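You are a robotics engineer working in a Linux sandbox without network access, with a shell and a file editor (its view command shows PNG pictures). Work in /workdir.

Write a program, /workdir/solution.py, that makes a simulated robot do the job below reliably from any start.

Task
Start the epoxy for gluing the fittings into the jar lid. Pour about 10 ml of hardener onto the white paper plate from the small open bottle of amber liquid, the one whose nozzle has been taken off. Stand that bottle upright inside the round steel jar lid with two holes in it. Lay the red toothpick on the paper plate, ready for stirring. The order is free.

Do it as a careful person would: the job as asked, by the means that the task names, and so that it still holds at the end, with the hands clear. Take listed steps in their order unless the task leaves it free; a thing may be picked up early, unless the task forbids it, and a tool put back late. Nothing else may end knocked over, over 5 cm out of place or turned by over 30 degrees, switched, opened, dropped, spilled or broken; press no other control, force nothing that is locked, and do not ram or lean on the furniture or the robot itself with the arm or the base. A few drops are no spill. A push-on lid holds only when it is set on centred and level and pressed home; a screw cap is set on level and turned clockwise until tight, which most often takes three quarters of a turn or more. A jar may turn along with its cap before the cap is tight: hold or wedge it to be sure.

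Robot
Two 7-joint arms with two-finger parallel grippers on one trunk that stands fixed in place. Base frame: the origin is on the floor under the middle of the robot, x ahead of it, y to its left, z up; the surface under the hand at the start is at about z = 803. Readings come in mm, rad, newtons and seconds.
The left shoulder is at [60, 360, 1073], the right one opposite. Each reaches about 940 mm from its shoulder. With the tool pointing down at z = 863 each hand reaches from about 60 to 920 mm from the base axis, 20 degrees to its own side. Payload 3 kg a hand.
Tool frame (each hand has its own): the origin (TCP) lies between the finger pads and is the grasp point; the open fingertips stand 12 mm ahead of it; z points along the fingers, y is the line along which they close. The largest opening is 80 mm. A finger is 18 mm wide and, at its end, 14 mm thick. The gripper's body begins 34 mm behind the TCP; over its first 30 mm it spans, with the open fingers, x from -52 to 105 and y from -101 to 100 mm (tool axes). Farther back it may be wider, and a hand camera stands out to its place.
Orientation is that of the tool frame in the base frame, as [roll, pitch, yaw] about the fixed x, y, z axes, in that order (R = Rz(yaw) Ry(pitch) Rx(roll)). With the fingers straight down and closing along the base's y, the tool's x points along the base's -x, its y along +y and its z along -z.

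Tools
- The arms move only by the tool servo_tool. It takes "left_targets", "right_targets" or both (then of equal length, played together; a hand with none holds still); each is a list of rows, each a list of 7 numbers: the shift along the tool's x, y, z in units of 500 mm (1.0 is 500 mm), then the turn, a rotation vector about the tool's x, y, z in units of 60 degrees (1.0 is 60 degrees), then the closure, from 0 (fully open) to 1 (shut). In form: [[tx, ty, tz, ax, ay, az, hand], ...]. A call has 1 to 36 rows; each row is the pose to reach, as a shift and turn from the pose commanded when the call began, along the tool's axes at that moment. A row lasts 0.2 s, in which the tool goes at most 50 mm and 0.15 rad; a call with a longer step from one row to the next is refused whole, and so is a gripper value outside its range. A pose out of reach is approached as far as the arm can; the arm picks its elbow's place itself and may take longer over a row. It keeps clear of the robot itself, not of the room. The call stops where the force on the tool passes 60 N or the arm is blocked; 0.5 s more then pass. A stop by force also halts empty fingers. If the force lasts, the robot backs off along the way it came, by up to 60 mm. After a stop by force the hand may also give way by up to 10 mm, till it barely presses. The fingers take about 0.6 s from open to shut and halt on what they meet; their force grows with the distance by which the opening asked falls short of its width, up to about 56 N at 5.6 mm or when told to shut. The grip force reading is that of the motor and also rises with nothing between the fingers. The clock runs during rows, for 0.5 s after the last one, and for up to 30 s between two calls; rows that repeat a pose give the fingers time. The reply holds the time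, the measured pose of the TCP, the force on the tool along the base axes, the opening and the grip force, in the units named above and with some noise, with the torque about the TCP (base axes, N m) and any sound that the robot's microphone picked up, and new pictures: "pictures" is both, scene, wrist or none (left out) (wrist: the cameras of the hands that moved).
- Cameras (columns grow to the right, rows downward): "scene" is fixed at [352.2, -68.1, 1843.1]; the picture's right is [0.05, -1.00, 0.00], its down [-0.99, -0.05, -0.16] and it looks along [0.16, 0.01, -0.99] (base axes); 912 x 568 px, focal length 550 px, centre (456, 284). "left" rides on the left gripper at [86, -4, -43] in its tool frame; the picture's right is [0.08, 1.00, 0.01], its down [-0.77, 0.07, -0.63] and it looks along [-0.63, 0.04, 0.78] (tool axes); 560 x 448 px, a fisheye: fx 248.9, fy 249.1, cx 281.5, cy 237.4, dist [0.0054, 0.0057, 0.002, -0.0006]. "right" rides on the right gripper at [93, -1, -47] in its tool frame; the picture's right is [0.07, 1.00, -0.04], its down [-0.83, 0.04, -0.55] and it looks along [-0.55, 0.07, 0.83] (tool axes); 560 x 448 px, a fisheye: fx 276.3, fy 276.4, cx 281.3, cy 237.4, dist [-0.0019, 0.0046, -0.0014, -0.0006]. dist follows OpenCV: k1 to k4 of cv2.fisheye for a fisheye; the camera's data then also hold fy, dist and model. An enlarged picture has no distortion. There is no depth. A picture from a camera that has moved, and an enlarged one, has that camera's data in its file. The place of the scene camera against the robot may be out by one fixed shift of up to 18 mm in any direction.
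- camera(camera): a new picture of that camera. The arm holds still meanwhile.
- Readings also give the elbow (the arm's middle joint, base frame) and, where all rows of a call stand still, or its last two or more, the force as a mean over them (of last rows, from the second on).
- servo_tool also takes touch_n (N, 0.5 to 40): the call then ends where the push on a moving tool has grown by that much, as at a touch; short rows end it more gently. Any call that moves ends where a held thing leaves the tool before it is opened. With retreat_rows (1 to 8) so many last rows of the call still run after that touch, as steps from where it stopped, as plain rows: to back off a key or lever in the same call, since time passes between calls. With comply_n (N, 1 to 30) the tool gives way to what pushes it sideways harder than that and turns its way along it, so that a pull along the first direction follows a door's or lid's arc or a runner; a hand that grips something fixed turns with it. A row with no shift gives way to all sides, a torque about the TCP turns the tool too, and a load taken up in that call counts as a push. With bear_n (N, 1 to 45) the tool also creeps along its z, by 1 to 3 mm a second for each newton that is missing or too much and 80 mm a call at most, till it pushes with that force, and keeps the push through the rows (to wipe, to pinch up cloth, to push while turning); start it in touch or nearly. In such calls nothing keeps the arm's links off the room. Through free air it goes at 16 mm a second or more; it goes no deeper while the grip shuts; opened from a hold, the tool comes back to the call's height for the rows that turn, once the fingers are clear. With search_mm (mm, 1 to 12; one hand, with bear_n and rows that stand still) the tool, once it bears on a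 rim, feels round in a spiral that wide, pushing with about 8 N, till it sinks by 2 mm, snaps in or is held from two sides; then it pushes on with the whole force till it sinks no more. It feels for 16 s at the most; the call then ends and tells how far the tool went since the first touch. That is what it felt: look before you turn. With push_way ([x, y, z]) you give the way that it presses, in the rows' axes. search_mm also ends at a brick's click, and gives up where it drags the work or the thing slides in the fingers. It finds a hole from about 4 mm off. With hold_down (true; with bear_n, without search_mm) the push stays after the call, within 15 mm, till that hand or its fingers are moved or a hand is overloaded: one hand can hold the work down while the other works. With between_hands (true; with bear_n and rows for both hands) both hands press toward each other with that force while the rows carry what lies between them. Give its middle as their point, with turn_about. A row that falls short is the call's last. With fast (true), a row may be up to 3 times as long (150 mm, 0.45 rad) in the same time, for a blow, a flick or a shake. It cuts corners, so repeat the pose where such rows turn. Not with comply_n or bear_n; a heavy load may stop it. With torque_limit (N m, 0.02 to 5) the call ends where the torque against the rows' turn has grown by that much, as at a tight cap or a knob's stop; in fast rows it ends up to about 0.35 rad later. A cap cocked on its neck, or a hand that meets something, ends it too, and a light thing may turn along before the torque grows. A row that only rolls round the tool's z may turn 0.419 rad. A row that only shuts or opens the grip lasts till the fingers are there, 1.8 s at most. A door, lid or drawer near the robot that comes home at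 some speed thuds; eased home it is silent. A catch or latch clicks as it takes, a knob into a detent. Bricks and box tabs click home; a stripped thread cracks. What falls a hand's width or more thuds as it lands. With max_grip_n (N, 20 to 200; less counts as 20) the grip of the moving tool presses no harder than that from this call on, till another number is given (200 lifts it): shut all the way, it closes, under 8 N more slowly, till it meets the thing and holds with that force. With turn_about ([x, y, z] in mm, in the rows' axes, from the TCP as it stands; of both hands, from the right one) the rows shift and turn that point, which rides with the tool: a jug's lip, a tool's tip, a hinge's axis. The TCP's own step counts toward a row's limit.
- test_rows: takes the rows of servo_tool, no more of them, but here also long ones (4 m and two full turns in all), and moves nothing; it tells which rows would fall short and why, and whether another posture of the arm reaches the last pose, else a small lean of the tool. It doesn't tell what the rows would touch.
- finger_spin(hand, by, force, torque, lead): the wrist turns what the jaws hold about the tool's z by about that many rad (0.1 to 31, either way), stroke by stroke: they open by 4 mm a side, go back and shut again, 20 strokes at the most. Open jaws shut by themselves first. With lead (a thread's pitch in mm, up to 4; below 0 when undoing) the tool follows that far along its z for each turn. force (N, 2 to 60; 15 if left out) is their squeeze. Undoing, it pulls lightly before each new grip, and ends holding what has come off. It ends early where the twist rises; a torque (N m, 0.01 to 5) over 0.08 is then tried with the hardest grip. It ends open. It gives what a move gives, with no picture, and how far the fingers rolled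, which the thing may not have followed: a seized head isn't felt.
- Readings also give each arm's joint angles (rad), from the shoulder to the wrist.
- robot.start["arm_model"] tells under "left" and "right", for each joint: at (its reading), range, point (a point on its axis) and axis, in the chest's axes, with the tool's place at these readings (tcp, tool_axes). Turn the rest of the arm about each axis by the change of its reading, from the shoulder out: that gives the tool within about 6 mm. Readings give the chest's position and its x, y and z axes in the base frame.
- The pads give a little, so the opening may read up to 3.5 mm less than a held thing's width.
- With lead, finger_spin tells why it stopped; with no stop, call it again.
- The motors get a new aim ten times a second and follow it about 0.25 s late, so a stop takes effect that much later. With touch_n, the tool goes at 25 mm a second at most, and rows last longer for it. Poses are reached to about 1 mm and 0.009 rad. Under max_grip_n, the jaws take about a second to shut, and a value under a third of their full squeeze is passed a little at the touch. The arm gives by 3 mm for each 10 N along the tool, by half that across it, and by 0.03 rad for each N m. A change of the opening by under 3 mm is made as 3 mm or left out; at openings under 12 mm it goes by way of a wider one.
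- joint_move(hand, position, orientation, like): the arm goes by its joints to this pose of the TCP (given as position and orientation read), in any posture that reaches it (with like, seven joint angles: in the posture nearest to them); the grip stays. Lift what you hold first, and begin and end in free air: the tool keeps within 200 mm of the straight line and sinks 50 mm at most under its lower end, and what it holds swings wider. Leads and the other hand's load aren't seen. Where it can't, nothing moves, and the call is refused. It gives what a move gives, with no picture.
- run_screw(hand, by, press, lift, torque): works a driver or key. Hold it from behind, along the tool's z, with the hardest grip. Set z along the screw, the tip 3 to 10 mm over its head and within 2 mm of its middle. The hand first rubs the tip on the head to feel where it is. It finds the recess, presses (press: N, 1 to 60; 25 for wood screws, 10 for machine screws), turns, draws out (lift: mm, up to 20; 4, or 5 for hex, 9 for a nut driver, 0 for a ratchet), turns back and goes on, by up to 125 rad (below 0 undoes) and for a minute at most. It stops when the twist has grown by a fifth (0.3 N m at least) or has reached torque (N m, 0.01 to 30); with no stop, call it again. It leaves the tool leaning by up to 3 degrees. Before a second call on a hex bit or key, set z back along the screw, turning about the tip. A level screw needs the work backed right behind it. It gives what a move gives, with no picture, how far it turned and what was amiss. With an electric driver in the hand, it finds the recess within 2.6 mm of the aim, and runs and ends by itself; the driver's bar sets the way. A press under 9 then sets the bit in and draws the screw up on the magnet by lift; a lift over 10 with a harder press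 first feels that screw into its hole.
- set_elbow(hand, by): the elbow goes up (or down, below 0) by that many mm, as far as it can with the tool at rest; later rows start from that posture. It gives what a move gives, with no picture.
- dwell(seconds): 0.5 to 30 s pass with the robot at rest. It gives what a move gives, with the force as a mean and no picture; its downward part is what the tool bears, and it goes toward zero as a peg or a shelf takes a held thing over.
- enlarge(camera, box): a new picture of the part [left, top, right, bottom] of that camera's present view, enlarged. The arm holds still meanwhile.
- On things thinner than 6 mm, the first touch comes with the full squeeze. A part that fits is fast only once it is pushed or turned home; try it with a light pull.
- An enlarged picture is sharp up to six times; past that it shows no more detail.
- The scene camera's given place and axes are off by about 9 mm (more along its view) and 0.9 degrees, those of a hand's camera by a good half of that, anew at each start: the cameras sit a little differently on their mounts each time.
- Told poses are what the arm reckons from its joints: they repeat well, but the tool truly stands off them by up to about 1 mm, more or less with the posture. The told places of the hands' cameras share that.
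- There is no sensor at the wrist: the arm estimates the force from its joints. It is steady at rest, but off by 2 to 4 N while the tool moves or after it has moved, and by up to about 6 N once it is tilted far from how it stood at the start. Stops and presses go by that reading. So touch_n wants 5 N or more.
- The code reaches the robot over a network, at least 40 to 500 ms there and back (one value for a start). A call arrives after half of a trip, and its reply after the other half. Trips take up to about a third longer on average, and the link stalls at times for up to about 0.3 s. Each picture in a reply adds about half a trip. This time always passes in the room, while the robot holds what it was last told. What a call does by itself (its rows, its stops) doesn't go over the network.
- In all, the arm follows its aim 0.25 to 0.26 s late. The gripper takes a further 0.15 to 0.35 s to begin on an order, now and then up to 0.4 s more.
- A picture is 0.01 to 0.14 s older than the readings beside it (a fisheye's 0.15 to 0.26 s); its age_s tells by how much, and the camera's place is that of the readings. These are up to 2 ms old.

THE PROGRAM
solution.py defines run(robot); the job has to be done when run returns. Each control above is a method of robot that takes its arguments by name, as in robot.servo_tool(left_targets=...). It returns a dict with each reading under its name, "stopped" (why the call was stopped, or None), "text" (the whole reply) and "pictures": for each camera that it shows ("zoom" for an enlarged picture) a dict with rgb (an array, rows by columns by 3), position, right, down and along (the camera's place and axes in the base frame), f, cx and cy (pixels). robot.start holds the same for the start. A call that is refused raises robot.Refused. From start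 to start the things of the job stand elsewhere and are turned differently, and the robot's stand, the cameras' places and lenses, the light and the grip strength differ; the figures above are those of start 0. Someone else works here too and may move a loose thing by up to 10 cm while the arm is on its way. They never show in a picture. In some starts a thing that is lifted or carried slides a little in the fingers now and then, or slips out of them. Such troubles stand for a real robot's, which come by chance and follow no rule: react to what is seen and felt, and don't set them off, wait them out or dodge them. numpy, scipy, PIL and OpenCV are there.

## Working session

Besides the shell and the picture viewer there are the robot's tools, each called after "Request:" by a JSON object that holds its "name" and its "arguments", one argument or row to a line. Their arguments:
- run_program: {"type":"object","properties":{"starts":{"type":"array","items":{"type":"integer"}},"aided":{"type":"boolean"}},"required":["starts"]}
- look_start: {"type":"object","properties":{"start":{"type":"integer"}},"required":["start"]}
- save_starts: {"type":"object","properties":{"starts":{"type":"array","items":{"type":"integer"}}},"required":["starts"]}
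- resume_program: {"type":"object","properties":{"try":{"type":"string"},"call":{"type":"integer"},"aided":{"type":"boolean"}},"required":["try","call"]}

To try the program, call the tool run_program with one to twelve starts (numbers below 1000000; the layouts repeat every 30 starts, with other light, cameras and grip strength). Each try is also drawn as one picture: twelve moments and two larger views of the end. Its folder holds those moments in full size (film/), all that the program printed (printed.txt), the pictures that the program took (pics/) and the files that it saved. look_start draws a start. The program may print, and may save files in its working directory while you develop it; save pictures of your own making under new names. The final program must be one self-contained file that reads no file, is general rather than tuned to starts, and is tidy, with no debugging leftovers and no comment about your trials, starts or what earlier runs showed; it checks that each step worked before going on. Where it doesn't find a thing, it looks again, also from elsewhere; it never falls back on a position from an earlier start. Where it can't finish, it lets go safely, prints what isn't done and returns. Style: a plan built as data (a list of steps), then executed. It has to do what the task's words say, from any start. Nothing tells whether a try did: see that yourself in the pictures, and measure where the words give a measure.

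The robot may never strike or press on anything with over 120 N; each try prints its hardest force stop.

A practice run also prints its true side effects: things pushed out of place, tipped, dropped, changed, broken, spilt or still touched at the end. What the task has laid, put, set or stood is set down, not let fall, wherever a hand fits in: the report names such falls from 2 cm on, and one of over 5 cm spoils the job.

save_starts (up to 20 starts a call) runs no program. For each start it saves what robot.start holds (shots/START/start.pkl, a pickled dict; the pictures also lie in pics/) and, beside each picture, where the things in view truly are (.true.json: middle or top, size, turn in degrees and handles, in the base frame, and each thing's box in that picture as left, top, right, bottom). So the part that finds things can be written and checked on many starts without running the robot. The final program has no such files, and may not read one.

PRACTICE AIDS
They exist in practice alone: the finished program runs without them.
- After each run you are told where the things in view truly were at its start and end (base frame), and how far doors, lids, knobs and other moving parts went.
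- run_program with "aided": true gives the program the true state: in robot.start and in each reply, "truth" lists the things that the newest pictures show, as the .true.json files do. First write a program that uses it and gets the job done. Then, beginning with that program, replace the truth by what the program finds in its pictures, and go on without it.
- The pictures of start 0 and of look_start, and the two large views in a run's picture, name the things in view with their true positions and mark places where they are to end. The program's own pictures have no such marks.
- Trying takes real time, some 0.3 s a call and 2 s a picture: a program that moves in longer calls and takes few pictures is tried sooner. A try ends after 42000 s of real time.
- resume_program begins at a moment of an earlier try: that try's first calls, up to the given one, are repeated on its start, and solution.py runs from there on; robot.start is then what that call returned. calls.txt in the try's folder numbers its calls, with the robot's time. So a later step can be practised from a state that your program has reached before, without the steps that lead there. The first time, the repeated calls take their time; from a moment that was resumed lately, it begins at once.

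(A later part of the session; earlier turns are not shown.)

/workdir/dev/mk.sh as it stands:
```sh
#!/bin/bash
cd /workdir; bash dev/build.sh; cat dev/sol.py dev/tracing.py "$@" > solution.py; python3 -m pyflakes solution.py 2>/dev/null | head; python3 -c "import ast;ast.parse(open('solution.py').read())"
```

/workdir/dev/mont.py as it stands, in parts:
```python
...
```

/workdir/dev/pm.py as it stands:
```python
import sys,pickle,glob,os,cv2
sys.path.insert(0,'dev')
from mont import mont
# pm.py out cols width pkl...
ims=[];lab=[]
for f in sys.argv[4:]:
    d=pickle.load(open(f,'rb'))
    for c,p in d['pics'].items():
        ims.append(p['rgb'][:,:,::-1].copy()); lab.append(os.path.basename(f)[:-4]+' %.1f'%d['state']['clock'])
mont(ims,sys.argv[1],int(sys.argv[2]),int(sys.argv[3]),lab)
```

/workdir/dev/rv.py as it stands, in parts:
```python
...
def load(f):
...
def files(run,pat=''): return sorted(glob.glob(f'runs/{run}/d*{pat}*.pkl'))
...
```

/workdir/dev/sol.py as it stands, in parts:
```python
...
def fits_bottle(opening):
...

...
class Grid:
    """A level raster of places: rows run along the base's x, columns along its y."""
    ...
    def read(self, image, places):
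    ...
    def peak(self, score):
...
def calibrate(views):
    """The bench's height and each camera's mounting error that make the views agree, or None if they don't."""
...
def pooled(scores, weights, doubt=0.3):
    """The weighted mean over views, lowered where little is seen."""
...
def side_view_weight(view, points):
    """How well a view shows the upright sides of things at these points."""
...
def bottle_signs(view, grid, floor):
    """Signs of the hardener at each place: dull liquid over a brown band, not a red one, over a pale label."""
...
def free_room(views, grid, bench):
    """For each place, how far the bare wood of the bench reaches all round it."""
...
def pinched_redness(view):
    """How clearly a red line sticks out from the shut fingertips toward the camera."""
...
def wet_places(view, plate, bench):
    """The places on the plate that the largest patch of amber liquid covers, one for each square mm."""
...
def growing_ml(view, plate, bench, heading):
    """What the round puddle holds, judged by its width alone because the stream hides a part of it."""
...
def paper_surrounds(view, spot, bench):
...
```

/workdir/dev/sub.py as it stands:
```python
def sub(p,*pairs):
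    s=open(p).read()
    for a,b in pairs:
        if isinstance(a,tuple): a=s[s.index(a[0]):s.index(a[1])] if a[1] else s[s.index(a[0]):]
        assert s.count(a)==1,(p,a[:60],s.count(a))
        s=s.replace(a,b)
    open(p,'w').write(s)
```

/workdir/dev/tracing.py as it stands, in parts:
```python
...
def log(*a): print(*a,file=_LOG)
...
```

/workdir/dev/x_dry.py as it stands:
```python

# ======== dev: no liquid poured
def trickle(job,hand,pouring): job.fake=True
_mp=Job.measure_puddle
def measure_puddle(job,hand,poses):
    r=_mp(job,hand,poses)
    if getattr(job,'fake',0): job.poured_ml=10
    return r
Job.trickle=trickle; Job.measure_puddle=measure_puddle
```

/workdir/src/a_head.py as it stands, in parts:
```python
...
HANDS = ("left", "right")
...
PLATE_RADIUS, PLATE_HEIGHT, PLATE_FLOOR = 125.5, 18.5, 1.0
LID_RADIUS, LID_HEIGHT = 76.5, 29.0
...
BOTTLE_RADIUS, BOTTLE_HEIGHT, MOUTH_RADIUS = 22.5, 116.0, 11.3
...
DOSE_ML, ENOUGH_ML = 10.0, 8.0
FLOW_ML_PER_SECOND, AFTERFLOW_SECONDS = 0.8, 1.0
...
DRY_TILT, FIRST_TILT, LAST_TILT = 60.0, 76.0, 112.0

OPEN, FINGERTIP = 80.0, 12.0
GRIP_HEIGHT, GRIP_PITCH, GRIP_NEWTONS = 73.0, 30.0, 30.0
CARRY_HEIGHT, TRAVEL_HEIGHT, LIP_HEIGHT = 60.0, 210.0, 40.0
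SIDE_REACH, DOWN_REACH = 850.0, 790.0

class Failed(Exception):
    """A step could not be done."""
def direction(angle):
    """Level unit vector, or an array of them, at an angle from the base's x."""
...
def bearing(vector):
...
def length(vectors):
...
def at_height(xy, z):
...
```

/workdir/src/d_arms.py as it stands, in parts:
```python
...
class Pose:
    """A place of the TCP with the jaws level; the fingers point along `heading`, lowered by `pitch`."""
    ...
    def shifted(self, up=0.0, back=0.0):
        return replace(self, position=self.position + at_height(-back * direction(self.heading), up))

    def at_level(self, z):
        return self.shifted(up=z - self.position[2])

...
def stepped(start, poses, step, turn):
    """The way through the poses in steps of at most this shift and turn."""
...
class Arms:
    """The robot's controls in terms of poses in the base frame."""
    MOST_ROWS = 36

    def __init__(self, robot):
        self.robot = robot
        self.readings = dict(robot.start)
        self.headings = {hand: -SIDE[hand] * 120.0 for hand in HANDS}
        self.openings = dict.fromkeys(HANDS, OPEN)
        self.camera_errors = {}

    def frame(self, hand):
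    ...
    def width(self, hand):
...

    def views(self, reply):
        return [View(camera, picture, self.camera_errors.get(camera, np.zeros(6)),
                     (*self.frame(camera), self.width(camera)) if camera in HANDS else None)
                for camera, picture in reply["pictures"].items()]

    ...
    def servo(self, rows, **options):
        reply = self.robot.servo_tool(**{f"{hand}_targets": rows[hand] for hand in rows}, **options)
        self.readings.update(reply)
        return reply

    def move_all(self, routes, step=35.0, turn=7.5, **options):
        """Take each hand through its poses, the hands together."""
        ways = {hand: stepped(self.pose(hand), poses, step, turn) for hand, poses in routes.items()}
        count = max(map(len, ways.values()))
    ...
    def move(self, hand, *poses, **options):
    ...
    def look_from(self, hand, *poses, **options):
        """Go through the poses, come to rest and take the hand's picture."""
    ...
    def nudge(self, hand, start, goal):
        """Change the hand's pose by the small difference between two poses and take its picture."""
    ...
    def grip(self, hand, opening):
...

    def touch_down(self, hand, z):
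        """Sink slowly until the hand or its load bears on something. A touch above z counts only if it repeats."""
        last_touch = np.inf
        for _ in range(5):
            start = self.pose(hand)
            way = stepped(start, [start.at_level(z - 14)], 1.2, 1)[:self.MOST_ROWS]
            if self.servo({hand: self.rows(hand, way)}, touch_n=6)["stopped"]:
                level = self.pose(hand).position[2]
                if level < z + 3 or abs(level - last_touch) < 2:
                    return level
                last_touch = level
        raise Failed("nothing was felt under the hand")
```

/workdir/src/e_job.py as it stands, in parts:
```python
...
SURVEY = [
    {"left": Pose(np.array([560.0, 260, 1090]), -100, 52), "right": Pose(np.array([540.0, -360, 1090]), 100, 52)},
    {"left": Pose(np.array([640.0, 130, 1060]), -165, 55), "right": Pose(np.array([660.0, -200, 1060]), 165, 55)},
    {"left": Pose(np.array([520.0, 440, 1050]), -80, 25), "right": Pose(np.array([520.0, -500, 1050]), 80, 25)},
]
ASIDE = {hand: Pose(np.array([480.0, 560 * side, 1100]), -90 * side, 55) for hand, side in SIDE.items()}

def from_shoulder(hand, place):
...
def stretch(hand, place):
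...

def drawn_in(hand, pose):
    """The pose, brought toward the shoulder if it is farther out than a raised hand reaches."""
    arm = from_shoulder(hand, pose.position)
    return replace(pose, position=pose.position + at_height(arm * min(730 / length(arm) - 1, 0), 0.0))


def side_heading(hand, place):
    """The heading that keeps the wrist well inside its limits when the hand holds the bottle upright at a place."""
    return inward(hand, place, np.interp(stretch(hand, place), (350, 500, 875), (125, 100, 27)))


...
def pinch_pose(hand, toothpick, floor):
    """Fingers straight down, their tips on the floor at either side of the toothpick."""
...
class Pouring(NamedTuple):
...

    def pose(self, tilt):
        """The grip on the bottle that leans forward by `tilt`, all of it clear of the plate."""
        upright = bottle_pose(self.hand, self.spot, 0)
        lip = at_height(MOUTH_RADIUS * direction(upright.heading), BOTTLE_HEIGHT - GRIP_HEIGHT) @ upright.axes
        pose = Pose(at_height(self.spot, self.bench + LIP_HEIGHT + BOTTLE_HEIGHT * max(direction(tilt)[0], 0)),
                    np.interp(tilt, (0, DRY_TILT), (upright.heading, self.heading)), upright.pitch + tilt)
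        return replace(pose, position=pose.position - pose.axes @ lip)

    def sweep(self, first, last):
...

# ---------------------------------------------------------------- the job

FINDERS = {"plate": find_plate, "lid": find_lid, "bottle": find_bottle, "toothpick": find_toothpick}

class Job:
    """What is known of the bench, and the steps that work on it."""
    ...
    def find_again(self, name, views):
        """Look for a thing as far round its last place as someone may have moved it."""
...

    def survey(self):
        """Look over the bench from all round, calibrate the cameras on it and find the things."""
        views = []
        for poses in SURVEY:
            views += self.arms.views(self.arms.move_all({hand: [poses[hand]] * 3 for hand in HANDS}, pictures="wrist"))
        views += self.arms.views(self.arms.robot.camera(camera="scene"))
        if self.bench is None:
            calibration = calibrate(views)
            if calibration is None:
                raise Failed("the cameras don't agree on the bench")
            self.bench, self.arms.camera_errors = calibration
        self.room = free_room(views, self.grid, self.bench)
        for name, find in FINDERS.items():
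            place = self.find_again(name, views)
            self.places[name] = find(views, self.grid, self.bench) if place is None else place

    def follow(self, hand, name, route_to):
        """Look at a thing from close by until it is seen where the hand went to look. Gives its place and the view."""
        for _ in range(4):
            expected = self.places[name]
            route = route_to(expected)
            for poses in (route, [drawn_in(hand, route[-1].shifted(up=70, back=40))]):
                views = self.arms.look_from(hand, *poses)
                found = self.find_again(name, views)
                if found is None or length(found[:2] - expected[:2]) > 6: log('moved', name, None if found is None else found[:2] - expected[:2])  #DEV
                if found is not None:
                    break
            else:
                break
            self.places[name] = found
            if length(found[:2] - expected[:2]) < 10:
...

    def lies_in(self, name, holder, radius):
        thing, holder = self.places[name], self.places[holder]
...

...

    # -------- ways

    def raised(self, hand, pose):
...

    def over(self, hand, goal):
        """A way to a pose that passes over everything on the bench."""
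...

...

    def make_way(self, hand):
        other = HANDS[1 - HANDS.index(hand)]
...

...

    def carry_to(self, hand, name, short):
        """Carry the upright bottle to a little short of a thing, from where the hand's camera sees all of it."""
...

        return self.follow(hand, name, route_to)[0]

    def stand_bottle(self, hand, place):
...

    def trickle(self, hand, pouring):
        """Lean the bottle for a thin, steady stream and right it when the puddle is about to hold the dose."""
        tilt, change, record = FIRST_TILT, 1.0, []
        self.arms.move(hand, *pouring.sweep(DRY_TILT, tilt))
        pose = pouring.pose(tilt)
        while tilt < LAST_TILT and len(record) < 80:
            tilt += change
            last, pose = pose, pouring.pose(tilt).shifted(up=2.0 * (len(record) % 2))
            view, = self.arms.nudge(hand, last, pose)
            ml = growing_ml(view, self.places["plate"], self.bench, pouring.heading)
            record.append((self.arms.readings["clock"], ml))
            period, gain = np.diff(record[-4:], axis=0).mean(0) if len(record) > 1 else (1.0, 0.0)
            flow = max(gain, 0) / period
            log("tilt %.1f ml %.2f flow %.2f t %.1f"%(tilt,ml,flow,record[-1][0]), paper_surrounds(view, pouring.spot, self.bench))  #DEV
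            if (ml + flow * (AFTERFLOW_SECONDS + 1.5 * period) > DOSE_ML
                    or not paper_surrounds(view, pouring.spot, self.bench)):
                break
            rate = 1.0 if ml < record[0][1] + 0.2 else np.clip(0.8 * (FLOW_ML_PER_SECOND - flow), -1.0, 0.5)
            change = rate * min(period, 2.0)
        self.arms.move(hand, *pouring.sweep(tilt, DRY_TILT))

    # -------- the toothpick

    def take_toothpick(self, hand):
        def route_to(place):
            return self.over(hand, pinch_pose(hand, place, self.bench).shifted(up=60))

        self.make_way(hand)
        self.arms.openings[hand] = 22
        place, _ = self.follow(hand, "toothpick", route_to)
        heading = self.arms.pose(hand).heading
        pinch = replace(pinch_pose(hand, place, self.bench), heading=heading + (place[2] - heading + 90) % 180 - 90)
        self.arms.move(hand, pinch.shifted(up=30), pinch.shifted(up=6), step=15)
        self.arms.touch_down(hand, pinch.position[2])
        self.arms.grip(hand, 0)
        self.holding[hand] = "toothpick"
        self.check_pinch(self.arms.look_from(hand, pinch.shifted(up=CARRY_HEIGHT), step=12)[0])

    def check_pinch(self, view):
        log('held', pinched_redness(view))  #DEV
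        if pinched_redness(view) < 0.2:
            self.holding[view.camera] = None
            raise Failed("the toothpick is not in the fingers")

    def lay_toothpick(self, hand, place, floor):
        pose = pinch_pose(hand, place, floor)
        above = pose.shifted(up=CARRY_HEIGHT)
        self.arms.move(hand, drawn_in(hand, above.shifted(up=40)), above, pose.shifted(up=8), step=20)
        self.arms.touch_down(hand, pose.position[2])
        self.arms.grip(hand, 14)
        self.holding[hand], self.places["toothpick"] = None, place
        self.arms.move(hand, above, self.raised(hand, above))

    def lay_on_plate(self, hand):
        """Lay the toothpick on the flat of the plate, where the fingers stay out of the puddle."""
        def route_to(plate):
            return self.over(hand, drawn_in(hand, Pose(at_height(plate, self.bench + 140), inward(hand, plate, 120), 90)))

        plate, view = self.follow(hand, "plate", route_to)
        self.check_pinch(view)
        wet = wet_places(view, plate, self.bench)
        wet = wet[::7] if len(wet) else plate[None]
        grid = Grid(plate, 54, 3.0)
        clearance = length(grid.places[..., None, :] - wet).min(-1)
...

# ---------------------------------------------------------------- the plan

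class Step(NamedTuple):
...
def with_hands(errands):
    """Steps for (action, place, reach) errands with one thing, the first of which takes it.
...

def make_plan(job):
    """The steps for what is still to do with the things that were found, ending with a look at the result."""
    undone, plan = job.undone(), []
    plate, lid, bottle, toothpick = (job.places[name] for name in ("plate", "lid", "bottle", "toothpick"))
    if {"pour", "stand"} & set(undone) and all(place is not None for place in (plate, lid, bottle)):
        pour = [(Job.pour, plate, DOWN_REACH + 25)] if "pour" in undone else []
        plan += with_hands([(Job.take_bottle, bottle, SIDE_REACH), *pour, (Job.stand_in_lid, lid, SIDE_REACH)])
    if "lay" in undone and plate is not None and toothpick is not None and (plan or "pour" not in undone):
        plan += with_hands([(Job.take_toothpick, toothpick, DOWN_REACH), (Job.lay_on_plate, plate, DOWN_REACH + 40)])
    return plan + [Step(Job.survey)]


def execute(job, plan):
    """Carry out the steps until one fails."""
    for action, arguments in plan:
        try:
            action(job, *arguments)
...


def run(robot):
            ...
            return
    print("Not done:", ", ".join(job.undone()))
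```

View /tmp/m.png

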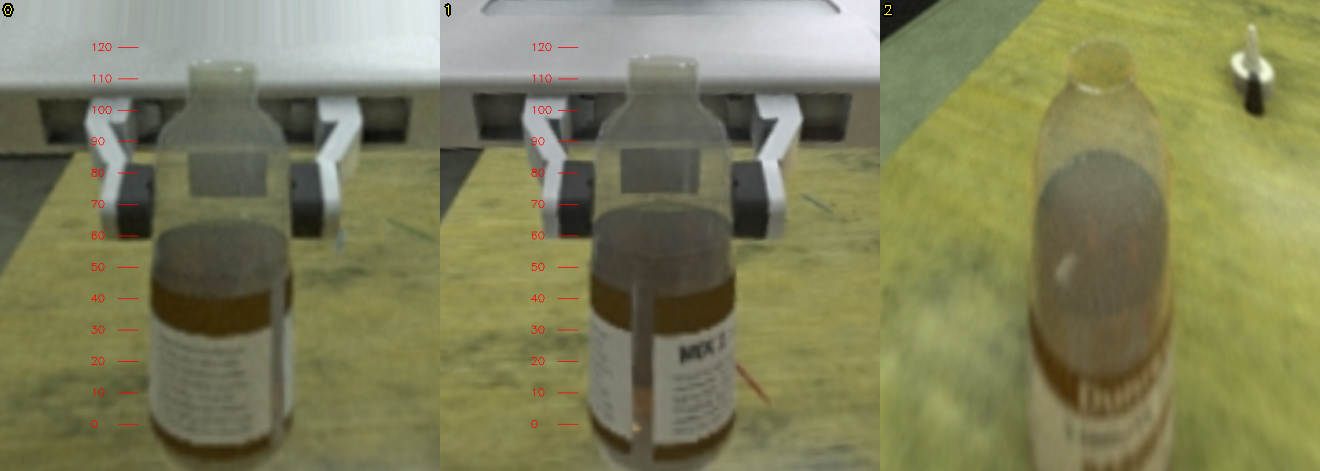

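```bash
cd /workdir && python3 - <<'E'
import sys; sys.path.insert(0,'dev')
from sub import sub
sub('src/a_head.py',("OPEN, FINGERTIP = 80.0, 12.0\n","OPEN, FINGERTIP, FINGER_ROOM, HAND_ROOM = 80.0, 12.0, 32.0, 140.0\n"),
("SIDE_REACH, DOWN_REACH = 850.0, 790.0","OVER_PLATE, OVER_CLUTTER, OVER_BOTTLE = 32.0, 55.0, 82.0\nSIDE_REACH, DOWN_REACH, RAISED_REACH = 850.0, 790.0, 730.0"))
sub('src/d_arms.py',("    MOST_ROWS = 36\n","    MOST_ROWS, ROW_SECONDS = 36, 0.2\n"),
('''    def at_level(self, z):''','''    def moved(self, shift):
        return replace(self, position=self.position + shift)

    def at_level(self, z):'''),
("return replace(self, position=self.position + at_height(-back * direction(self.heading), up))","return self.moved(at_height(-back * direction(self.heading), up))"))
sub('src/e_job.py',
("ASIDE = {","SURVEY_SHIFTS = [(0, 0, 0), (-50, 110, -30), (30, -110, -30)]\nASIDE = {"),
(("def drawn_in","def side_heading"),'''def drawn_in(hand, pose, reach=RAISED_REACH):
    """The pose, brought toward the shoulder if it is out of this reach."""
    arm = from_shoulder(hand, pose.position)
    return pose.moved(at_height(arm * min(reach / length(arm) - 1, 0), 0.0))


'''),
("return replace(pose, position=pose.position - pose.axes @ lip)","return pose.moved(-pose.axes @ lip)"),
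(("    def survey(self)","    def follow("),'''    def look_round(self, shift):
        views = []
        for poses in SURVEY:
            routes = {hand: [poses[hand].moved(shift)] * 3 for hand in HANDS}
            views += self.arms.views(self.arms.move_all(routes, pictures="wrist"))
        return views + self.arms.views(self.arms.robot.camera(camera="scene"))

    def survey(self):
        """Look over the bench, calibrate the cameras on it and find the things, from other places if one is missing."""
        missing = list(FINDERS)
        for shift in SURVEY_SHIFTS:
            views = self.look_round(shift)
            if self.bench is None:
                self.bench, self.arms.camera_errors = calibrate(views) or (None, {})
            if self.bench is None:
                continue
            self.room = free_room(views, self.grid, self.bench)
            for name in missing:
                place = self.find_again(name, views)
                self.places[name] = FINDERS[name](views, self.grid, self.bench) if place is None else place
            missing = [name for name in missing if self.places[name] is None]
            if not missing:
                return
        print("Not found:", ", ".join(missing))

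'''),
(("    def lies_in","    # -------- ways"),'''    def distance(self, name, place):
        """How far a thing is from a place; endless if either isn't known."""
        return np.inf if place is None or self.places[name] is None else length(place[..., :2] - self.places[name][:2])

    def undone(self):
        parts = {POUR: self.poured_ml >= ENOUGH_ML,
                 STAND: self.distance("bottle", self.places["lid"]) < LID_RADIUS - BOTTLE_RADIUS,
                 LAY: self.distance("toothpick", self.places["plate"]) < PLATE_RADIUS - 8}
        return [part for part, done in parts.items() if not done]

'''),
('''    def make_way(self, hand):''','''    def skimming(self, pose):
        """The pose with the pinched toothpick as low as the things near it allow, so that it can't fall far."""
        height = max(np.interp(self.distance("plate", pose.position) - PLATE_RADIUS, (10, 50), (OVER_PLATE, OVER_CLUTTER)),
                     np.interp(self.distance("bottle", pose.position) - HAND_ROOM, (0, 60), (OVER_BOTTLE, 0)))
        return pose.at_level(self.bench + FINGERTIP + height)

    def skim(self, hand, place):
        """A low, straight way to a place for the pinched toothpick, on which the wrist keeps its turn."""
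        start = self.arms.pose(hand)
        swing = bearing(from_shoulder(hand, place)) - bearing(from_shoulder(hand, start.position))
        goal = drawn_in(hand, Pose(at_height(place, start.position[2]), start.heading + swing, 90), DOWN_REACH)
        return [self.skimming(pose) for pose in stepped(start, [goal], 22, 7)]

    def make_way(self, hand):'''),
(("    def trickle","    # -------- the toothpick"),'''    def trickle(self, hand, pouring):
        """Lean and lightly bob the bottle for a thin, steady stream; right it just before the puddle holds the dose."""
        tilt, change, record, seconds_left = FIRST_TILT, 1.0, [], 0.0
        self.arms.move(hand, *pouring.sweep(DRY_TILT, tilt))
        pose = pouring.pose(tilt)
        while tilt < LAST_TILT and len(record) < 80:
            tilt += change
            last, pose = pose, pouring.pose(tilt, bob=len(record))
            view, = self.arms.nudge(hand, last, pose)
            if not paper_surrounds(view, pouring.spot, self.bench):
                break
            record.append((self.arms.readings["clock"], growing_ml(view, self.places["plate"], self.bench, pouring.heading)))
            ml, flow, period = trend(record[-4:])
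            log("tilt %.1f ml %.2f (%.2f) flow %.2f t %.1f"%(tilt,record[-1][1],ml,flow,record[-1][0]))  #DEV
            seconds = (DOSE_ML - ml) / max(flow, FLOW_ML_PER_SECOND / 2) - AFTERFLOW_SECONDS - period
            if seconds < period:
                seconds_left = seconds
                break
            rate = 1.0 if ml < record[0][1] + 0.2 else np.clip(0.8 * (FLOW_ML_PER_SECOND - flow), -1.0, 0.5)
            change = rate * min(period, 2.0)
        rest = [pouring.pose(tilt, bob=row // 2) for row in range(round(seconds_left / Arms.ROW_SECONDS))]
        self.arms.move(hand, *rest, *pouring.sweep(tilt, DRY_TILT))

'''),
('''    def pose(self, tilt):
        """The grip on the bottle that leans forward by `tilt`, all of it clear of the plate."""''','''    def pose(self, tilt, bob=0):
        """The grip on the bottle that leans forward by `tilt`, clear of the plate; an odd `bob` lifts it a little."""'''),
("return pose.moved(-pose.axes @ lip)","return pose.moved(-pose.axes @ lip).shifted(up=2.0 * (bob % 2))"),
('''# ---------------------------------------------------------------- the job

''','''def trend(record):
    """The present value, its rate of change and the time between readings, from (time, value) pairs."""
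    times, values = np.transpose(record)
    if len(record) < 2:
        return values[0], 0.0, 1.0
    rate, now = np.polyfit(times - times[-1], values, 1)
    return now, rate, np.diff(times).mean()


# ---------------------------------------------------------------- the job

POUR, STAND, LAY = "pour the hardener on the plate", "stand the bottle in the lid", "lay the toothpick on the plate"
'''),
(("    def take_toothpick","# ---------------------------------------------------------------- the plan"),'''    def take_toothpick(self, hand):
        def route_to(place):
            return self.over(hand, pinch_pose(hand, place, self.bench).shifted(up=OVER_BOTTLE))

        self.make_way(hand)
        self.arms.openings[hand] = 22
        place, _ = self.follow(hand, "toothpick", route_to)
        if self.distance("bottle", place) < HAND_ROOM - 5:
            raise Failed("the bottle is in the hand's way")
        heading = self.arms.pose(hand).heading
        pinch = replace(pinch_pose(hand, place, self.bench), heading=heading + (place[2] - heading + 90) % 180 - 90)
        entry = pinch.moved(self.off_the_rims(place[:2]))
        self.arms.move(hand, entry.shifted(up=OVER_CLUTTER), entry.shifted(up=6), pinch.shifted(up=6), step=4, touch_n=9)
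        self.arms.touch_down(hand, pinch.position[2])
        self.arms.grip(hand, 0)
        self.holding[hand] = "toothpick"
        self.check_pinch(self.arms.look_from(hand, self.skimming(entry), step=12)[0])

    def off_the_rims(self, place):
        """The shift from a place to where the fingers come down clear of the rims of the plate and the lid."""
        for name, radius in (("plate", PLATE_RADIUS), ("lid", LID_RADIUS)):
            gap = self.distance(name, place) - radius
            if abs(gap) < FINGER_ROOM:
                clear = FINGER_ROOM if name == "plate" or gap > 0 else -FINGER_ROOM
                return at_height((clear - gap) * direction(bearing(place - self.places[name])), 0.0)
        return np.zeros(3)

    def check_pinch(self, view):
        log('held', pinched_redness(view))  #DEV
        if pinched_redness(view) < 0.2:
            self.holding[view.camera] = None
            raise Failed("the toothpick is not in the fingers")

    def lay_toothpick(self, hand, place, floor):
        way = self.skim(hand, place)
        self.arms.move(hand, *way, way[-1].at_level(floor + FINGERTIP + 20))
        self.arms.touch_down(hand, floor + FINGERTIP)
        self.arms.grip(hand, 14)
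        self.holding[hand], self.places["toothpick"] = None, np.append(way[-1].position[:2], way[-1].heading)
        self.arms.move(hand, way[-1], way[-1].shifted(up=50), self.raised(hand, way[-1]))

    def lay_on_plate(self, hand):
        """Lay the toothpick on the flat of the plate, where the fingers stay out of the puddle."""
        plate, view = self.follow(hand, "plate", lambda place: self.skim(hand, place))
        self.check_pinch(view)
        wet = wet_places(view, plate, self.bench)[::7]
        log('wet', len(wet) * 7, wet.mean(0) - plate)  #DEV
        grid = Grid(plate, 54, 3.0)
        clearance = length(grid.places[..., None, :] - wet).min(-1, initial=FINGER_ROOM)
        spot, _ = grid.peak(clearance - 0.05 * length(grid.places - plate) - 0.05 * length(grid.places)
                            - 10 * np.maximum(length(grid.places - plate) - 54, 0)
                            - 2 * np.maximum(HAND_ROOM - self.distance("bottle", grid.places), 0)
                            - 2 * np.maximum(stretch(hand, grid.places) - DOWN_REACH, 0))
        self.lay_toothpick(hand, spot, self.bench + PLATE_FLOOR)

    # -------- setting down on the bench

    def set_down(self, hand, cost):
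        """Set what the hand holds on the bare piece of bench at which the cost is least."""
        other = "toothpick" if self.holding[hand] == "bottle" else "bottle"
        room = np.minimum(self.room, self.distance(other, self.grid.places) - HAND_ROOM + 30)
        spot, _ = self.grid.peak(20 * np.minimum(room, 60) - cost)
        if self.holding[hand] == "bottle":
            lifted = self.arms.pose(hand).at_level(self.bench + GRIP_HEIGHT + CARRY_HEIGHT)
            self.arms.move(hand, replace(lifted, pitch=GRIP_PITCH))
            self.stand_bottle(hand, spot)
        else:
            self.lay_toothpick(hand, spot, self.bench)

    def pass_on(self, hand):
        """Leave what the hand holds where the other one reaches it."""
        self.set_down(hand, np.maximum(*(stretch(arm, self.grid.places) for arm in HANDS)))

    def set_aside(self, hand):
        """Leave what the hand holds close by and in easy reach."""
        self.set_down(hand, length(self.grid.places - self.arms.pose(hand).position[:2])
                      + 2 * np.abs(stretch(hand, self.grid.places) - 550))

    def let_go(self):
        """Set down what the hands still hold, and raise them."""
        for hand in HANDS:
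            if self.holding[hand]:
                self.set_aside(hand)
            elif self.bench is not None:
                if self.arms.width(hand) > 2 * MOUTH_RADIUS + 2:
                    self.arms.grip(hand, OPEN)
                here = self.arms.pose(hand)
                self.arms.move(hand, here.shifted(up=30), self.raised(hand, here.shifted(up=30)))


'''),
(("def make_plan","def execute"),'''def make_plan(job):
    """The steps for what is still to do with the things that were found, ending with a look at the result."""
    undone, plan = job.undone(), []
    plate, lid, bottle, toothpick = (job.places[name] for name in ("plate", "lid", "bottle", "toothpick"))
    crowded = LAY in undone and job.distance("lid", toothpick) < HAND_ROOM
    to_move = job.distance("bottle", toothpick) < HAND_ROOM if crowded else STAND in undone
    if (to_move or POUR in undone) and all(place is not None for place in (plate, lid, bottle)):
        pour = [(Job.pour, plate, DOWN_REACH + 25)] if POUR in undone else []
        put = (Job.set_aside, plate if pour else bottle, SIDE_REACH) if crowded else (Job.stand_in_lid, lid, SIDE_REACH)
        plan += with_hands([(Job.take_bottle, bottle, SIDE_REACH), *pour, put])
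    if LAY in undone and plate is not None and toothpick is not None:
        plan += with_hands([(Job.take_toothpick, toothpick, DOWN_REACH), (Job.lay_on_plate, plate, DOWN_REACH + 25)])
    return plan + [Step(Job.survey)]


'''),
('", ".join(job.undone())','"; ".join(job.undone())'))
E
grep -n "holding\|squeezes" src/*.py | cut -c1-150
```

```text
src/d_arms.py:66:    def squeezes(self, hand):
src/e_job.py:89:        self.holding = dict.fromkeys(HANDS)
src/e_job.py:198:        self.holding[hand] = "bottle"
src/e_job.py:219:        self.holding[hand], self.places["bottle"] = None, place
src/e_job.py:299:        self.holding[hand] = "toothpick"
src/e_job.py:314:            self.holding[view.camera] = None
src/e_job.py:322:        self.holding[hand], self.places["toothpick"] = None, np.append(way[-1].position[:2], way[-1].heading)
src/e_job.py:343:        other = "toothpick" if self.holding[hand] == "bottle" else "bottle"
src/e_job.py:346:        if self.holding[hand] == "bottle":
src/e_job.py:365:            if self.holding[hand]:
```

```bash
cd /workdir && python3 - <<'E'
import sys; sys.path.insert(0,'dev')
from sub import sub
sub('src/d_arms.py',
("        self.camera_errors = {}\n","        self.holding = dict.fromkeys(HANDS)\n        self.camera_errors = {}\n"),
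(("    def squeezes","    def views("),'''    def has_lost(self, hand):
        felt = "left the tool" in (self.readings["stopped"] or "")
        if self.holding[hand] != "bottle":
            return felt
        squeezing = self.readings[f"{hand}_grasp_force"] > 5 and self.width(hand) > MOUTH_RADIUS
        return (felt or not fits_bottle(self.width(hand))) and not squeezing

'''),
('''        self.readings.update(reply)
''','''        self.readings.update(reply)
        for hand in rows:
            if self.holding[hand] and self.has_lost(hand):
                thing, self.holding[hand] = self.holding[hand], None
                raise Failed(f"the {thing} left the fingers")
'''),
('''    def touch_down''','''    def release(self, hand, opening=OPEN):
        self.holding[hand] = None
        self.grip(hand, opening)

    def touch_down'''))
sub('src/e_job.py',
("        self.holding = dict.fromkeys(HANDS)\n",""),
(('        self.holding[hand] = "bottle"\n',"    def carry_to"),'''        if not fits_bottle(self.arms.grip(hand, 0)):
            raise Failed("the bottle is not in the fingers")
        self.arms.holding[hand] = "bottle"
        self.arms.move(hand, grasp.shifted(up=CARRY_HEIGHT), step=12)

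'''),
('''        self.arms.grip(hand, OPEN)
        self.holding[hand], self.places["bottle"] = None, place
''','''        self.arms.release(hand)
        self.places["bottle"] = place
'''),
('''        self.arms.grip(hand, 14)
        self.holding[hand], self.places["toothpick"] = None, ''','''        self.arms.release(hand, 14)
        self.places["toothpick"] = '''),
('''        return self.follow(hand, name, route_to)[0]
''','''        place, _ = self.follow(hand, name, route_to)
        if not fits_bottle(self.arms.width(hand)):
            raise Failed("the bottle has slid too far in the fingers")
        return place
'''),
('''                if self.arms.width(hand) > 2 * MOUTH_RADIUS + 2:
                    self.arms.grip(hand, OPEN)
                here = self.arms.pose(hand)
                self.arms.move(hand, here.shifted(up=30), self.raised(hand, here.shifted(up=30)))
''','''                here = self.arms.pose(hand)
                if here.position[2] < self.bench + OVER_CLUTTER:
                    self.arms.move(hand, self.skimming(here))
                self.arms.release(hand)
                self.arms.move(hand, self.raised(hand, here))
'''))
s=open('src/e_job.py').read().replace("self.holding","self.arms.holding"); open('src/e_job.py','w').write(s)
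E
bash dev/mk.sh dev/x_dry.py
```

```text
(no output)
```

Request:
{"name": "run_program", "arguments": {
  "starts": [113,114,115,116,117,118,119,120,121,122,123,126],
  "aided": true
}}

```text
start 113: the program ran to its end; ended at 113 s after 35 calls; force stops 0; side effects: none; picture: runs/022_start113/film.png
truly, at the start (base frame, mm): epoxy hardener bottle middle [540.0, 179.0, 866.0], turned -171.0 degrees; paper plate middle [428.0, -453.0, 818.0], turned -105.0 degrees; steel jar lid middle [683.0, -41.0, 823.0], turned -59.0 degrees; red toothpick middle [643.0, 111.0, 809.0], turned 9.0 degrees; hardener tip cap middle [527.0, 252.0, 819.0], turned -94.0 degrees; blue shop towel middle [687.0, -352.0, 819.0], its own corners [[630.0, -288.0, 811.0], [626.0, -299.0, 816.0], [609.0, -308.0, 817.0], [631.0, -288.0, 826.0]], 29% lying open; hardener nozzle middle [529.0, 273.0, 829.0], turned -94.0 degrees; wooden mixing stick middle [770.0, -249.0, 809.0], turned 2.0 degrees; wooden mixing stick middle [753.0, -167.0, 809.0], turned 4.0 degrees
truly, at the end (base frame, mm): 
truly, parts that move: red valve lever turns from 90 (shut) to 0 (open) degrees: 24 at the start, 24 to 24 on the way, 24 at the end

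start 114: the program ran to its end; ended at 141 s after 48 calls; force stops 0; side effects: none; picture: runs/022_start114/film.png
truly, at the start (base frame, mm): 
truly, at the end (base frame, mm): 
truly, parts that move: red valve lever turns from 90 (shut) to 0 (open) degrees: 24 at the start, 24 to 24 on the way, 24 at the end
take_bottle failed: the bottle left the fingers

start 115: the program ran to its end; ended at 111 s after 35 calls; force stops 0; side effects: none; picture: runs/022_start115/film.png
truly, at the start (base frame, mm): 
truly, at the end (base frame, mm): 
truly, parts that move: red valve lever turns from 90 (shut) to 0 (open) degrees: 24 at the start, 24 to 24 on the way, 24 at the end
solution.py:953: RuntimeWarning: Mean of empty slice.
  log('wet', len(wet) * 7, wet.mean(0) - plate)  #DEV
  ret = um.true_divide(

start 116: the program ran to its end; ended at 109 s after 36 calls; force stops 0; side effects: none; picture: runs/022_start116/film.png
truly, at the start (base frame, mm): 
truly, at the end (base frame, mm): 
truly, parts that move: red valve lever turns from 90 (shut) to 0 (open) degrees: 24 at the start, 24 to 24 on the way, 24 at the end
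solution.py:953: RuntimeWarning: Mean of empty slice.
  log('wet', len(wet) * 7, wet.mean(0) - plate)  #DEV
  ret = um.true_divide(

start 117: the program ran to its end; ended at 114 s after 35 calls; force stops 0; side effects: none; picture: runs/022_start117/film.png
truly, at the start (base frame, mm): epoxy hardener bottle middle [389.0, 442.0, 855.0], turned -14.0 degrees; paper plate middle [503.0, -112.0, 807.0], turned -74.0 degrees; steel jar lid middle [743.0, 120.0, 812.0], turned -161.0 degrees; red toothpick middle [676.0, 303.0, 798.0], turned -24.0 degrees; hardener nozzle middle [509.0, 392.0, 818.0], turned -85.0 degrees; hardener tip cap middle [511.0, 371.0, 809.0], turned -85.0 degrees; blue shop towel middle [772.0, -197.0, 809.0], its own corners [[704.0, -143.0, 800.0], [702.0, -155.0, 806.0], [687.0, -167.0, 807.0], [705.0, -143.0, 815.0]], 29% lying open; wooden mixing stick middle [806.0, -89.0, 798.0], turned 3.0 degrees; wooden mixing stick middle [830.0, -62.0, 798.0], turned -6.0 degrees; blue toothpick middle [605.0, 504.0, 798.0], turned -36.0 degrees; brass ball valve middle [738.0, 385.0, 806.0], turned -85.0 degrees; red valve lever middle [751.0, 373.0, 810.0], turned to 24.0 degrees (shut 90.0, open 0.0); green toothpick middle [659.0, 531.0, 798.0], turned -119.0 degrees; small mixing cup middle [910.0, 9.0, 824.0], turned -81.0 degrees
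truly, at the end (base frame, mm): epoxy hardener bottle middle [744.0, 119.0, 857.0], turned 22.0 degrees; paper plate middle [503.0, -112.0, 807.0], turned -74.0 degrees; steel jar lid middle [743.0, 120.0, 812.0], turned -161.0 degrees; red toothpick middle [505.0, -111.0, 799.0], turned -65.0 degrees; hardener nozzle middle [509.0, 392.0, 818.0], turned -85.0 degrees; hardener tip cap middle [511.0, 371.0, 809.0], turned -85.0 degrees; green toothpick middle [659.0, 531.0, 798.0], turned -119.0 degrees; brass ball valve middle [738.0, 385.0, 806.0], turned -85.0 degrees; red valve lever middle [751.0, 373.0, 810.0], turned to 24.0 degrees (shut 90.0, open 0.0); hand brush middle [775.0, -578.0, 815.0], turned -45.0 degrees; air hose coupler middle [833.0, 381.0, 808.0], turned -140.0 degrees; sandpaper scrap middle [551.0, 776.0, 798.0], its own corners [[509.0, 769.0, 798.0], [547.0, 735.0, 802.0], [592.0, 783.0, 800.0], [554.0, 818.0, 800.0]], 100% lying open
truly, parts that move: red valve lever turns from 90 (shut) to 0 (open) degrees: 24 at the start, 24 to 24 on the way, 24 at the end
solution.py:953: RuntimeWarning: Mean of empty slice.
  log('wet', len(wet) * 7, wet.mean(0) - plate)  #DEV
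  ret = um.true_divide(

start 118: the program ran to its end; ended at 140 s after 54 calls; force stops 0; side effects: none; picture: runs/022_start118/film.png
truly, at the start (base frame, mm): epoxy hardener bottle middle [459.0, 241.0, 854.0], turned 123.0 degrees; paper plate middle [757.0, -22.0, 806.0], turned -78.0 degrees; steel jar lid middle [480.0, -284.0, 811.0], turned -83.0 degrees; red toothpick middle [654.0, 249.0, 797.0], turned -139.0 degrees; blue shop towel middle [771.0, -302.0, 807.0], its own corners [[712.0, -240.0, 799.0], [707.0, -251.0, 804.0], [692.0, -261.0, 805.0], [712.0, -240.0, 814.0]], 29% lying open; wooden mixing stick middle [820.0, -167.0, 797.0], turned 1.0 degrees; wooden mixing stick middle [871.0, -189.0, 797.0], turned -2.0 degrees; hardener tip cap middle [586.0, 296.0, 807.0], turned -92.0 degrees; hardener nozzle middle [587.0, 317.0, 817.0], turned -92.0 degrees; small mixing cup middle [928.0, -109.0, 822.0], turned -35.0 degrees; blue toothpick middle [716.0, 331.0, 797.0], turned -152.0 degrees; brass ball valve middle [813.0, 279.0, 804.0], turned -92.0 degrees; red valve lever middle [824.0, 266.0, 808.0], turned to 24.0 degrees (shut 90.0, open 0.0); green toothpick middle [755.0, 377.0, 797.0], turned -129.0 degrees; steel solvent dish middle [964.0, -277.0, 812.0], turned -107.0 degrees; resin tip cap middle [1007.0, 4.0, 935.0], turned -151.0 degrees
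truly, at the end (base frame, mm): 
truly, parts that move: red valve lever turns from 90 (shut) to 0 (open) degrees: 24 at the start, 24 to 24 on the way, 24 at the end
take_bottle failed: the move was stopped: stopped in row 5 (right hand): the held thing left the tool; the commanded pose is now the measured one
solution.py:953: RuntimeWarning: Mean of empty slice.
  log('wet', len(wet) * 7, wet.mean(0) - plate)  #DEV
  ret = um.true_divide(
lay_on_plate failed: the toothpick left the fingers

start 119: the program ran to its end; ended at 107 s after 35 calls; force stops 0; side effects: none; picture: runs/022_start119/film.png
truly, at the start (base frame, mm): epoxy hardener bottle middle [526.0, 28.0, 855.0], turned -122.0 degrees; paper plate middle [709.0, -44.0, 807.0], turned -94.0 degrees; steel jar lid middle [477.0, -421.0, 812.0], turned 156.0 degrees; red toothpick middle [718.0, 151.0, 798.0], turned -153.0 degrees; wooden mixing stick middle [699.0, -252.0, 798.0], turned -4.0 degrees; blue shop towel middle [703.0, -364.0, 808.0], its own corners [[643.0, -303.0, 800.0], [639.0, -314.0, 805.0], [623.0, -323.0, 806.0], [644.0, -303.0, 815.0]], 29% lying open; resin tip cap middle [882.0, 1.0, 936.0], turned -79.0 degrees; wooden mixing stick middle [752.0, -230.0, 798.0], turned 1.0 degrees; resin nozzle middle [882.0, 1.0, 922.0], turned -79.0 degrees; red valve lever middle [757.0, 203.0, 809.0], turned to 24.0 degrees (shut 90.0, open 0.0); brass ball valve middle [745.0, 216.0, 805.0], turned -92.0 degrees; hardener tip cap middle [518.0, 232.0, 808.0], turned -92.0 degrees; epoxy resin bottle middle [882.0, 1.0, 855.0], turned -79.0 degrees; hardener nozzle middle [519.0, 254.0, 818.0], turned -92.0 degrees; blue toothpick middle [611.0, 303.0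, 798.0], turned -107.0 degrees; small mixing cup middle [877.0, -184.0, 823.0], turned -35.0 degrees
truly, at the end (base frame, mm): 
truly, parts that move: red valve lever turns from 90 (shut) to 0 (open) degrees: 24 at the start, 24 to 24 on the way, 24 at the end
solution.py:953: RuntimeWarning: Mean of empty slice.
  log('wet', len(wet) * 7, wet.mean(0) - plate)  #DEV
  ret = um.true_divide(

start 120: the program ran to its end; ended at 111 s after 35 calls; force stops 0; side effects: none; picture: runs/022_start120/film.png
truly, at the start (base frame, mm): 
truly, at the end (base frame, mm): 
truly, parts that move: red valve lever turns from 90 (shut) to 0 (open) degrees: 24 at the start, 24 to 24 on the way, 24 at the end
solution.py:953: RuntimeWarning: Mean of empty slice.
  log('wet', len(wet) * 7, wet.mean(0) - plate)  #DEV
  ret = um.true_divide(

start 121: the program ran to its end; ended at 147 s after 45 calls; force stops 0; side effects: none; picture: runs/022_start121/film.png
truly, at the start (base frame, mm): 
truly, at the end (base frame, mm): 
truly, parts that move: red valve lever turns from 90 (shut) to 0 (open) degrees: 24 at the start, 24 to 24 on the way, 24 at the end
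solution.py:953: RuntimeWarning: Mean of empty slice.
  log('wet', len(wet) * 7, wet.mean(0) - plate)  #DEV
  ret = um.true_divide(

start 122: the program ran to its end; ended at 107 s after 35 calls; force stops 0; side effects: none; picture: runs/022_start122/film.png
truly, at the start (base frame, mm): 
truly, at the end (base frame, mm): 
truly, parts that move: red valve lever turns from 90 (shut) to 0 (open) degrees: 24 at the start, 24 to 24 on the way, 24 at the end
solution.py:953: RuntimeWarning: Mean of empty slice.
  log('wet', len(wet) * 7, wet.mean(0) - plate)  #DEV
  ret = um.true_divide(

start 123: the program ran to its end; ended at 158 s after 51 calls; force stops 0; side effects: none; picture: runs/022_start123/film.png
truly, at the start (base frame, mm): 
truly, at the end (base frame, mm): 
truly, parts that move: red valve lever turns from 90 (shut) to 0 (open) degrees: 24 at the start, 24 to 24 on the way, 24 at the end
lay_on_plate failed: the toothpick left the fingers
solution.py:953: RuntimeWarning: Mean of empty slice.
  log('wet', len(wet) * 7, wet.mean(0) - plate)  #DEV
  ret = um.true_divide(

start 126: the program ran to its end; ended at 204 s after 81 calls; force stops 0; side effects: none; picture: runs/022_start126/film.png
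truly, at the start (base frame, mm): epoxy hardener bottle middle [441.0, 276.0, 863.0], turned 5.0 degrees; paper plate middle [719.0, -121.0, 815.0], turned 73.0 degrees; steel jar lid middle [366.0, -551.0, 820.0], turned -86.0 degrees; red toothpick middle [597.0, 90.0, 806.0], turned -176.0 degrees; blue shop towel middle [700.0, -447.0, 816.0], its own corners [[646.0, -381.0, 808.0], [641.0, -391.0, 813.0], [624.0, -400.0, 814.0], [647.0, -381.0, 823.0]], 29% lying open; wooden mixing stick middle [759.0, -316.0, 805.0], turned -3.0 degrees; wooden mixing stick middle [778.0, -282.0, 805.0], turned 10.0 degrees; hardener tip cap middle [567.0, 163.0, 816.0], turned -97.0 degrees; hardener nozzle middle [569.0, 184.0, 826.0], turned -97.0 degrees; blue toothpick middle [649.0, 201.0, 806.0], turned -102.0 degrees; steel solvent dish middle [864.0, -434.0, 821.0], turned -90.0 degrees; brass ball valve middle [791.0, 128.0, 813.0], turned -97.0 degrees; red valve lever middle [802.0, 113.0, 817.0], turned to 24.0 degrees (shut 90.0, open 0.0); green toothpick middle [698.0, 300.0, 806.0], turned -84.0 degrees; resin tip cap middle [967.0, -173.0, 944.0], turned -142.0 degrees; resin nozzle middle [967.0, -173.0, 930.0], turned -142.0 degrees
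truly, at the end (base frame, mm): 
truly, parts that move: red valve lever turns from 90 (shut) to 0 (open) degrees: 24 at the start, 24 to 24 on the way, 24 at the end
take_bottle failed: the bottle is not where it was
take_bottle failed: the bottle is not where it was
take_bottle failed: the bottle is not where it was
take_bottle failed: the bottle is not where it was
take_bottle failed: the bottle is not where it was
take_bottle failed: the bottle is not where it was
take_bottle failed: the bottle is not where it was
Not done: pour the hardener on the plate; stand the bottle in the lid; lay the toothpick on the plate
```

```bash
cd /workdir && python3 dev/sum.py 022
```

```text
022_start113 | S | mouth 0.18 | ml 0.00 | ml 0.00 | touch 2.10 | held 0.67 | held 0.85 | S
022_start114 | S | mouth 0.24 | take_bottle FAILED Failed('the bottle left the fingers') | S | mouth 0.25 | ml 0.00 | ml 0.00 | touch 2.66 | held 0.62 | held 0.72 | S
022_start115 | S | mouth 0.29 | ml 0.00 | ml 0.00 | touch 1.78 | held 0.60 | held 0.51 | S
022_start116 | S | mouth 0.23 | ml 0.00 | ml 0.00 | touch 3.17 | held 0.78 | held 0.83 | S
022_start117 | S | mouth 0.29 | ml 0.34 | ml 0.38 | touch 2.21 | held 0.74 | held 0.87 | S
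022_start118 | S | mouth 0.26 | take_bottle FAILED Failed('the move was stopped: stopped in row 5 (right hand): the held thing left the tool; the commanded pose i | touch 53.30 | S | mouth 0.25 | ml 0.00 | ml 0.00 | touch 2.00 | held 0.74 | held 0.81 | lay_toothpick FAILED Failed('the toothpick left the fingers') | lay_on_plate FAILED Failed('the toothpick left the fingers') | S
022_start119 | S | mouth 0.24 | ml 0.00 | ml 0.00 | touch 2.74 | held 0.73 | held 0.74 | S
022_start120 | S | mouth 0.31 | ml 0.00 | ml 0.00 | touch 1.91 | held 0.54 | held 0.58 | S
022_start121 | S | mouth 0.23 | ml 0.00 | ml 0.00 | touch 2.58 | held 0.78 | held 0.67 | held 0.72 | S
022_start122 | S | mouth 0.27 | ml 0.00 | ml 0.00 | touch 2.53 | held 0.61 | held 0.79 | S
022_start123 | S | mouth 0.22 | ml 0.00 | ml 0.00 | touch 2.10 | held 0.76 | lay_on_plate FAILED Failed('the toothpick left the fingers') | S | held 0.69 | held 0.72 | S
022_start126 | S | moved bottle None | moved bottle None | take_bottle FAILED Failed('the bottle is not where it was') | S | moved bottle None | moved bottle None | take_bottle FAILED Failed('the bottle is not where it was') | S | moved bottle None | moved bottle None | take_bottle FAILED Failed('the bottle is not where it was') | S | moved bottle None | moved bottle None | take_bottle FAILED Failed('the bottle is not where it was') | S | moved bottle None | moved bottle None | take_bottle FAILED Failed('the bottle is not where it was') | S | moved bottle None | moved bottle None | take_bottle FAILED Failed('the bottle is not where it was') | S | moved bottle None | moved bottle None | take_bottle FAILED Failed('the bottle is not where it was') | S
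```

```bash
cd /workdir && cat > dev/t_bot.py <<'E'
import sys; sys.path.insert(0,'dev')
from rv import *
np.set_printoptions(precision=2)
for d in sorted(glob.glob('runs/'+sys.argv[1])):
    for f in files(os.path.basename(d),'take_bottle')[:2]:
        V,j,st=load(f); p=j['places']['bottle']; v=V[0]; z=j['bench']
        if length(v.hand[0][:2]-p)<50: continue
        g=Grid(p,115,2.)
        S=pooled([bottle_signs(v,g,z)],[side_view_weight(v,at_height(g.places,z+50))[None]],0.1)
        near=length(g.places-p)<10; m=S.min(0); i=np.unravel_index(np.argmax(m*near-9*~near),m.shape)
        if m[i]<float(sys.argv[2]): print(f[5:-16],'%.2f'%m[i],S[:,i[0],i[1]],'else %.2f'%m[length(g.places-p)>30].max())
E
python3 dev/t_bot.py '0[12][1267]_*' 0.7 2>&1 | tail -40; python3 dev/pm.py /tmp/m.png 3 440 $(ls runs/022_start126/d*take_b*.pkl | head -2) $(ls runs/016_start12/d*take_b*.pkl | head -1)
```

```text
016_start12/d006 0.37 [0.56 0.69 0.37 0.58 0.91] else 0.19
016_start12/d007 0.55 [0.74 0.75 0.55 0.58 0.91] else 0.25
016_start4/d006 0.70 [0.7  0.75 0.73 0.75 0.91] else 0.38
017_start18/d006 0.47 [0.48 0.63 0.47 0.51 0.91] else 0.25
017_start22/d006 0.64 [0.7  0.74 0.67 0.64 0.91] else 0.25
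017_start24/d006 0.64 [0.75 0.8  0.79 0.64 0.91] else 0.22
017_start26/d006 0.59 [0.59 0.77 0.64 0.67 0.91] else 0.23
017_start38/d006 0.62 [0.68 0.62 0.81 0.66 0.91] else 0.31
017_start9/d006 0.58 [0.58 0.6  0.64 0.58 0.91] else 0.26
021_start104/d006 0.66 [0.83 0.82 0.66 0.71 0.91] else 0.27
021_start107/d006 0.56 [0.75 0.81 0.56 0.77 0.91] else 0.26
021_start108/d006 0.59 [0.8  0.89 0.59 0.83 0.91] else 0.30
021_start109/d006 0.70 [0.85 0.84 0.7  0.73 0.91] else 0.28
021_start110/d006 0.58 [0.85 0.84 0.58 0.81 0.91] else 0.22
021_start111/d006 0.54 [0.56 0.67 0.54 0.56 0.91] else 0.23
022_start118/d006 0.62 [0.86 0.84 0.62 0.81 0.91] else 0.26
022_start119/d006 0.63 [0.9  0.91 0.63 0.79 0.91] else 0.29
022_start120/d006 0.61 [0.74 0.71 0.61 0.65 0.91] else 0.23
022_start126/d006 -0.36 [-0.36 -0.09  0.47 -0.13  0.91] else 0.31
022_start126/d007 -0.29 [-0.29 -0.07  0.43 -0.05  0.91] else 0.14
```

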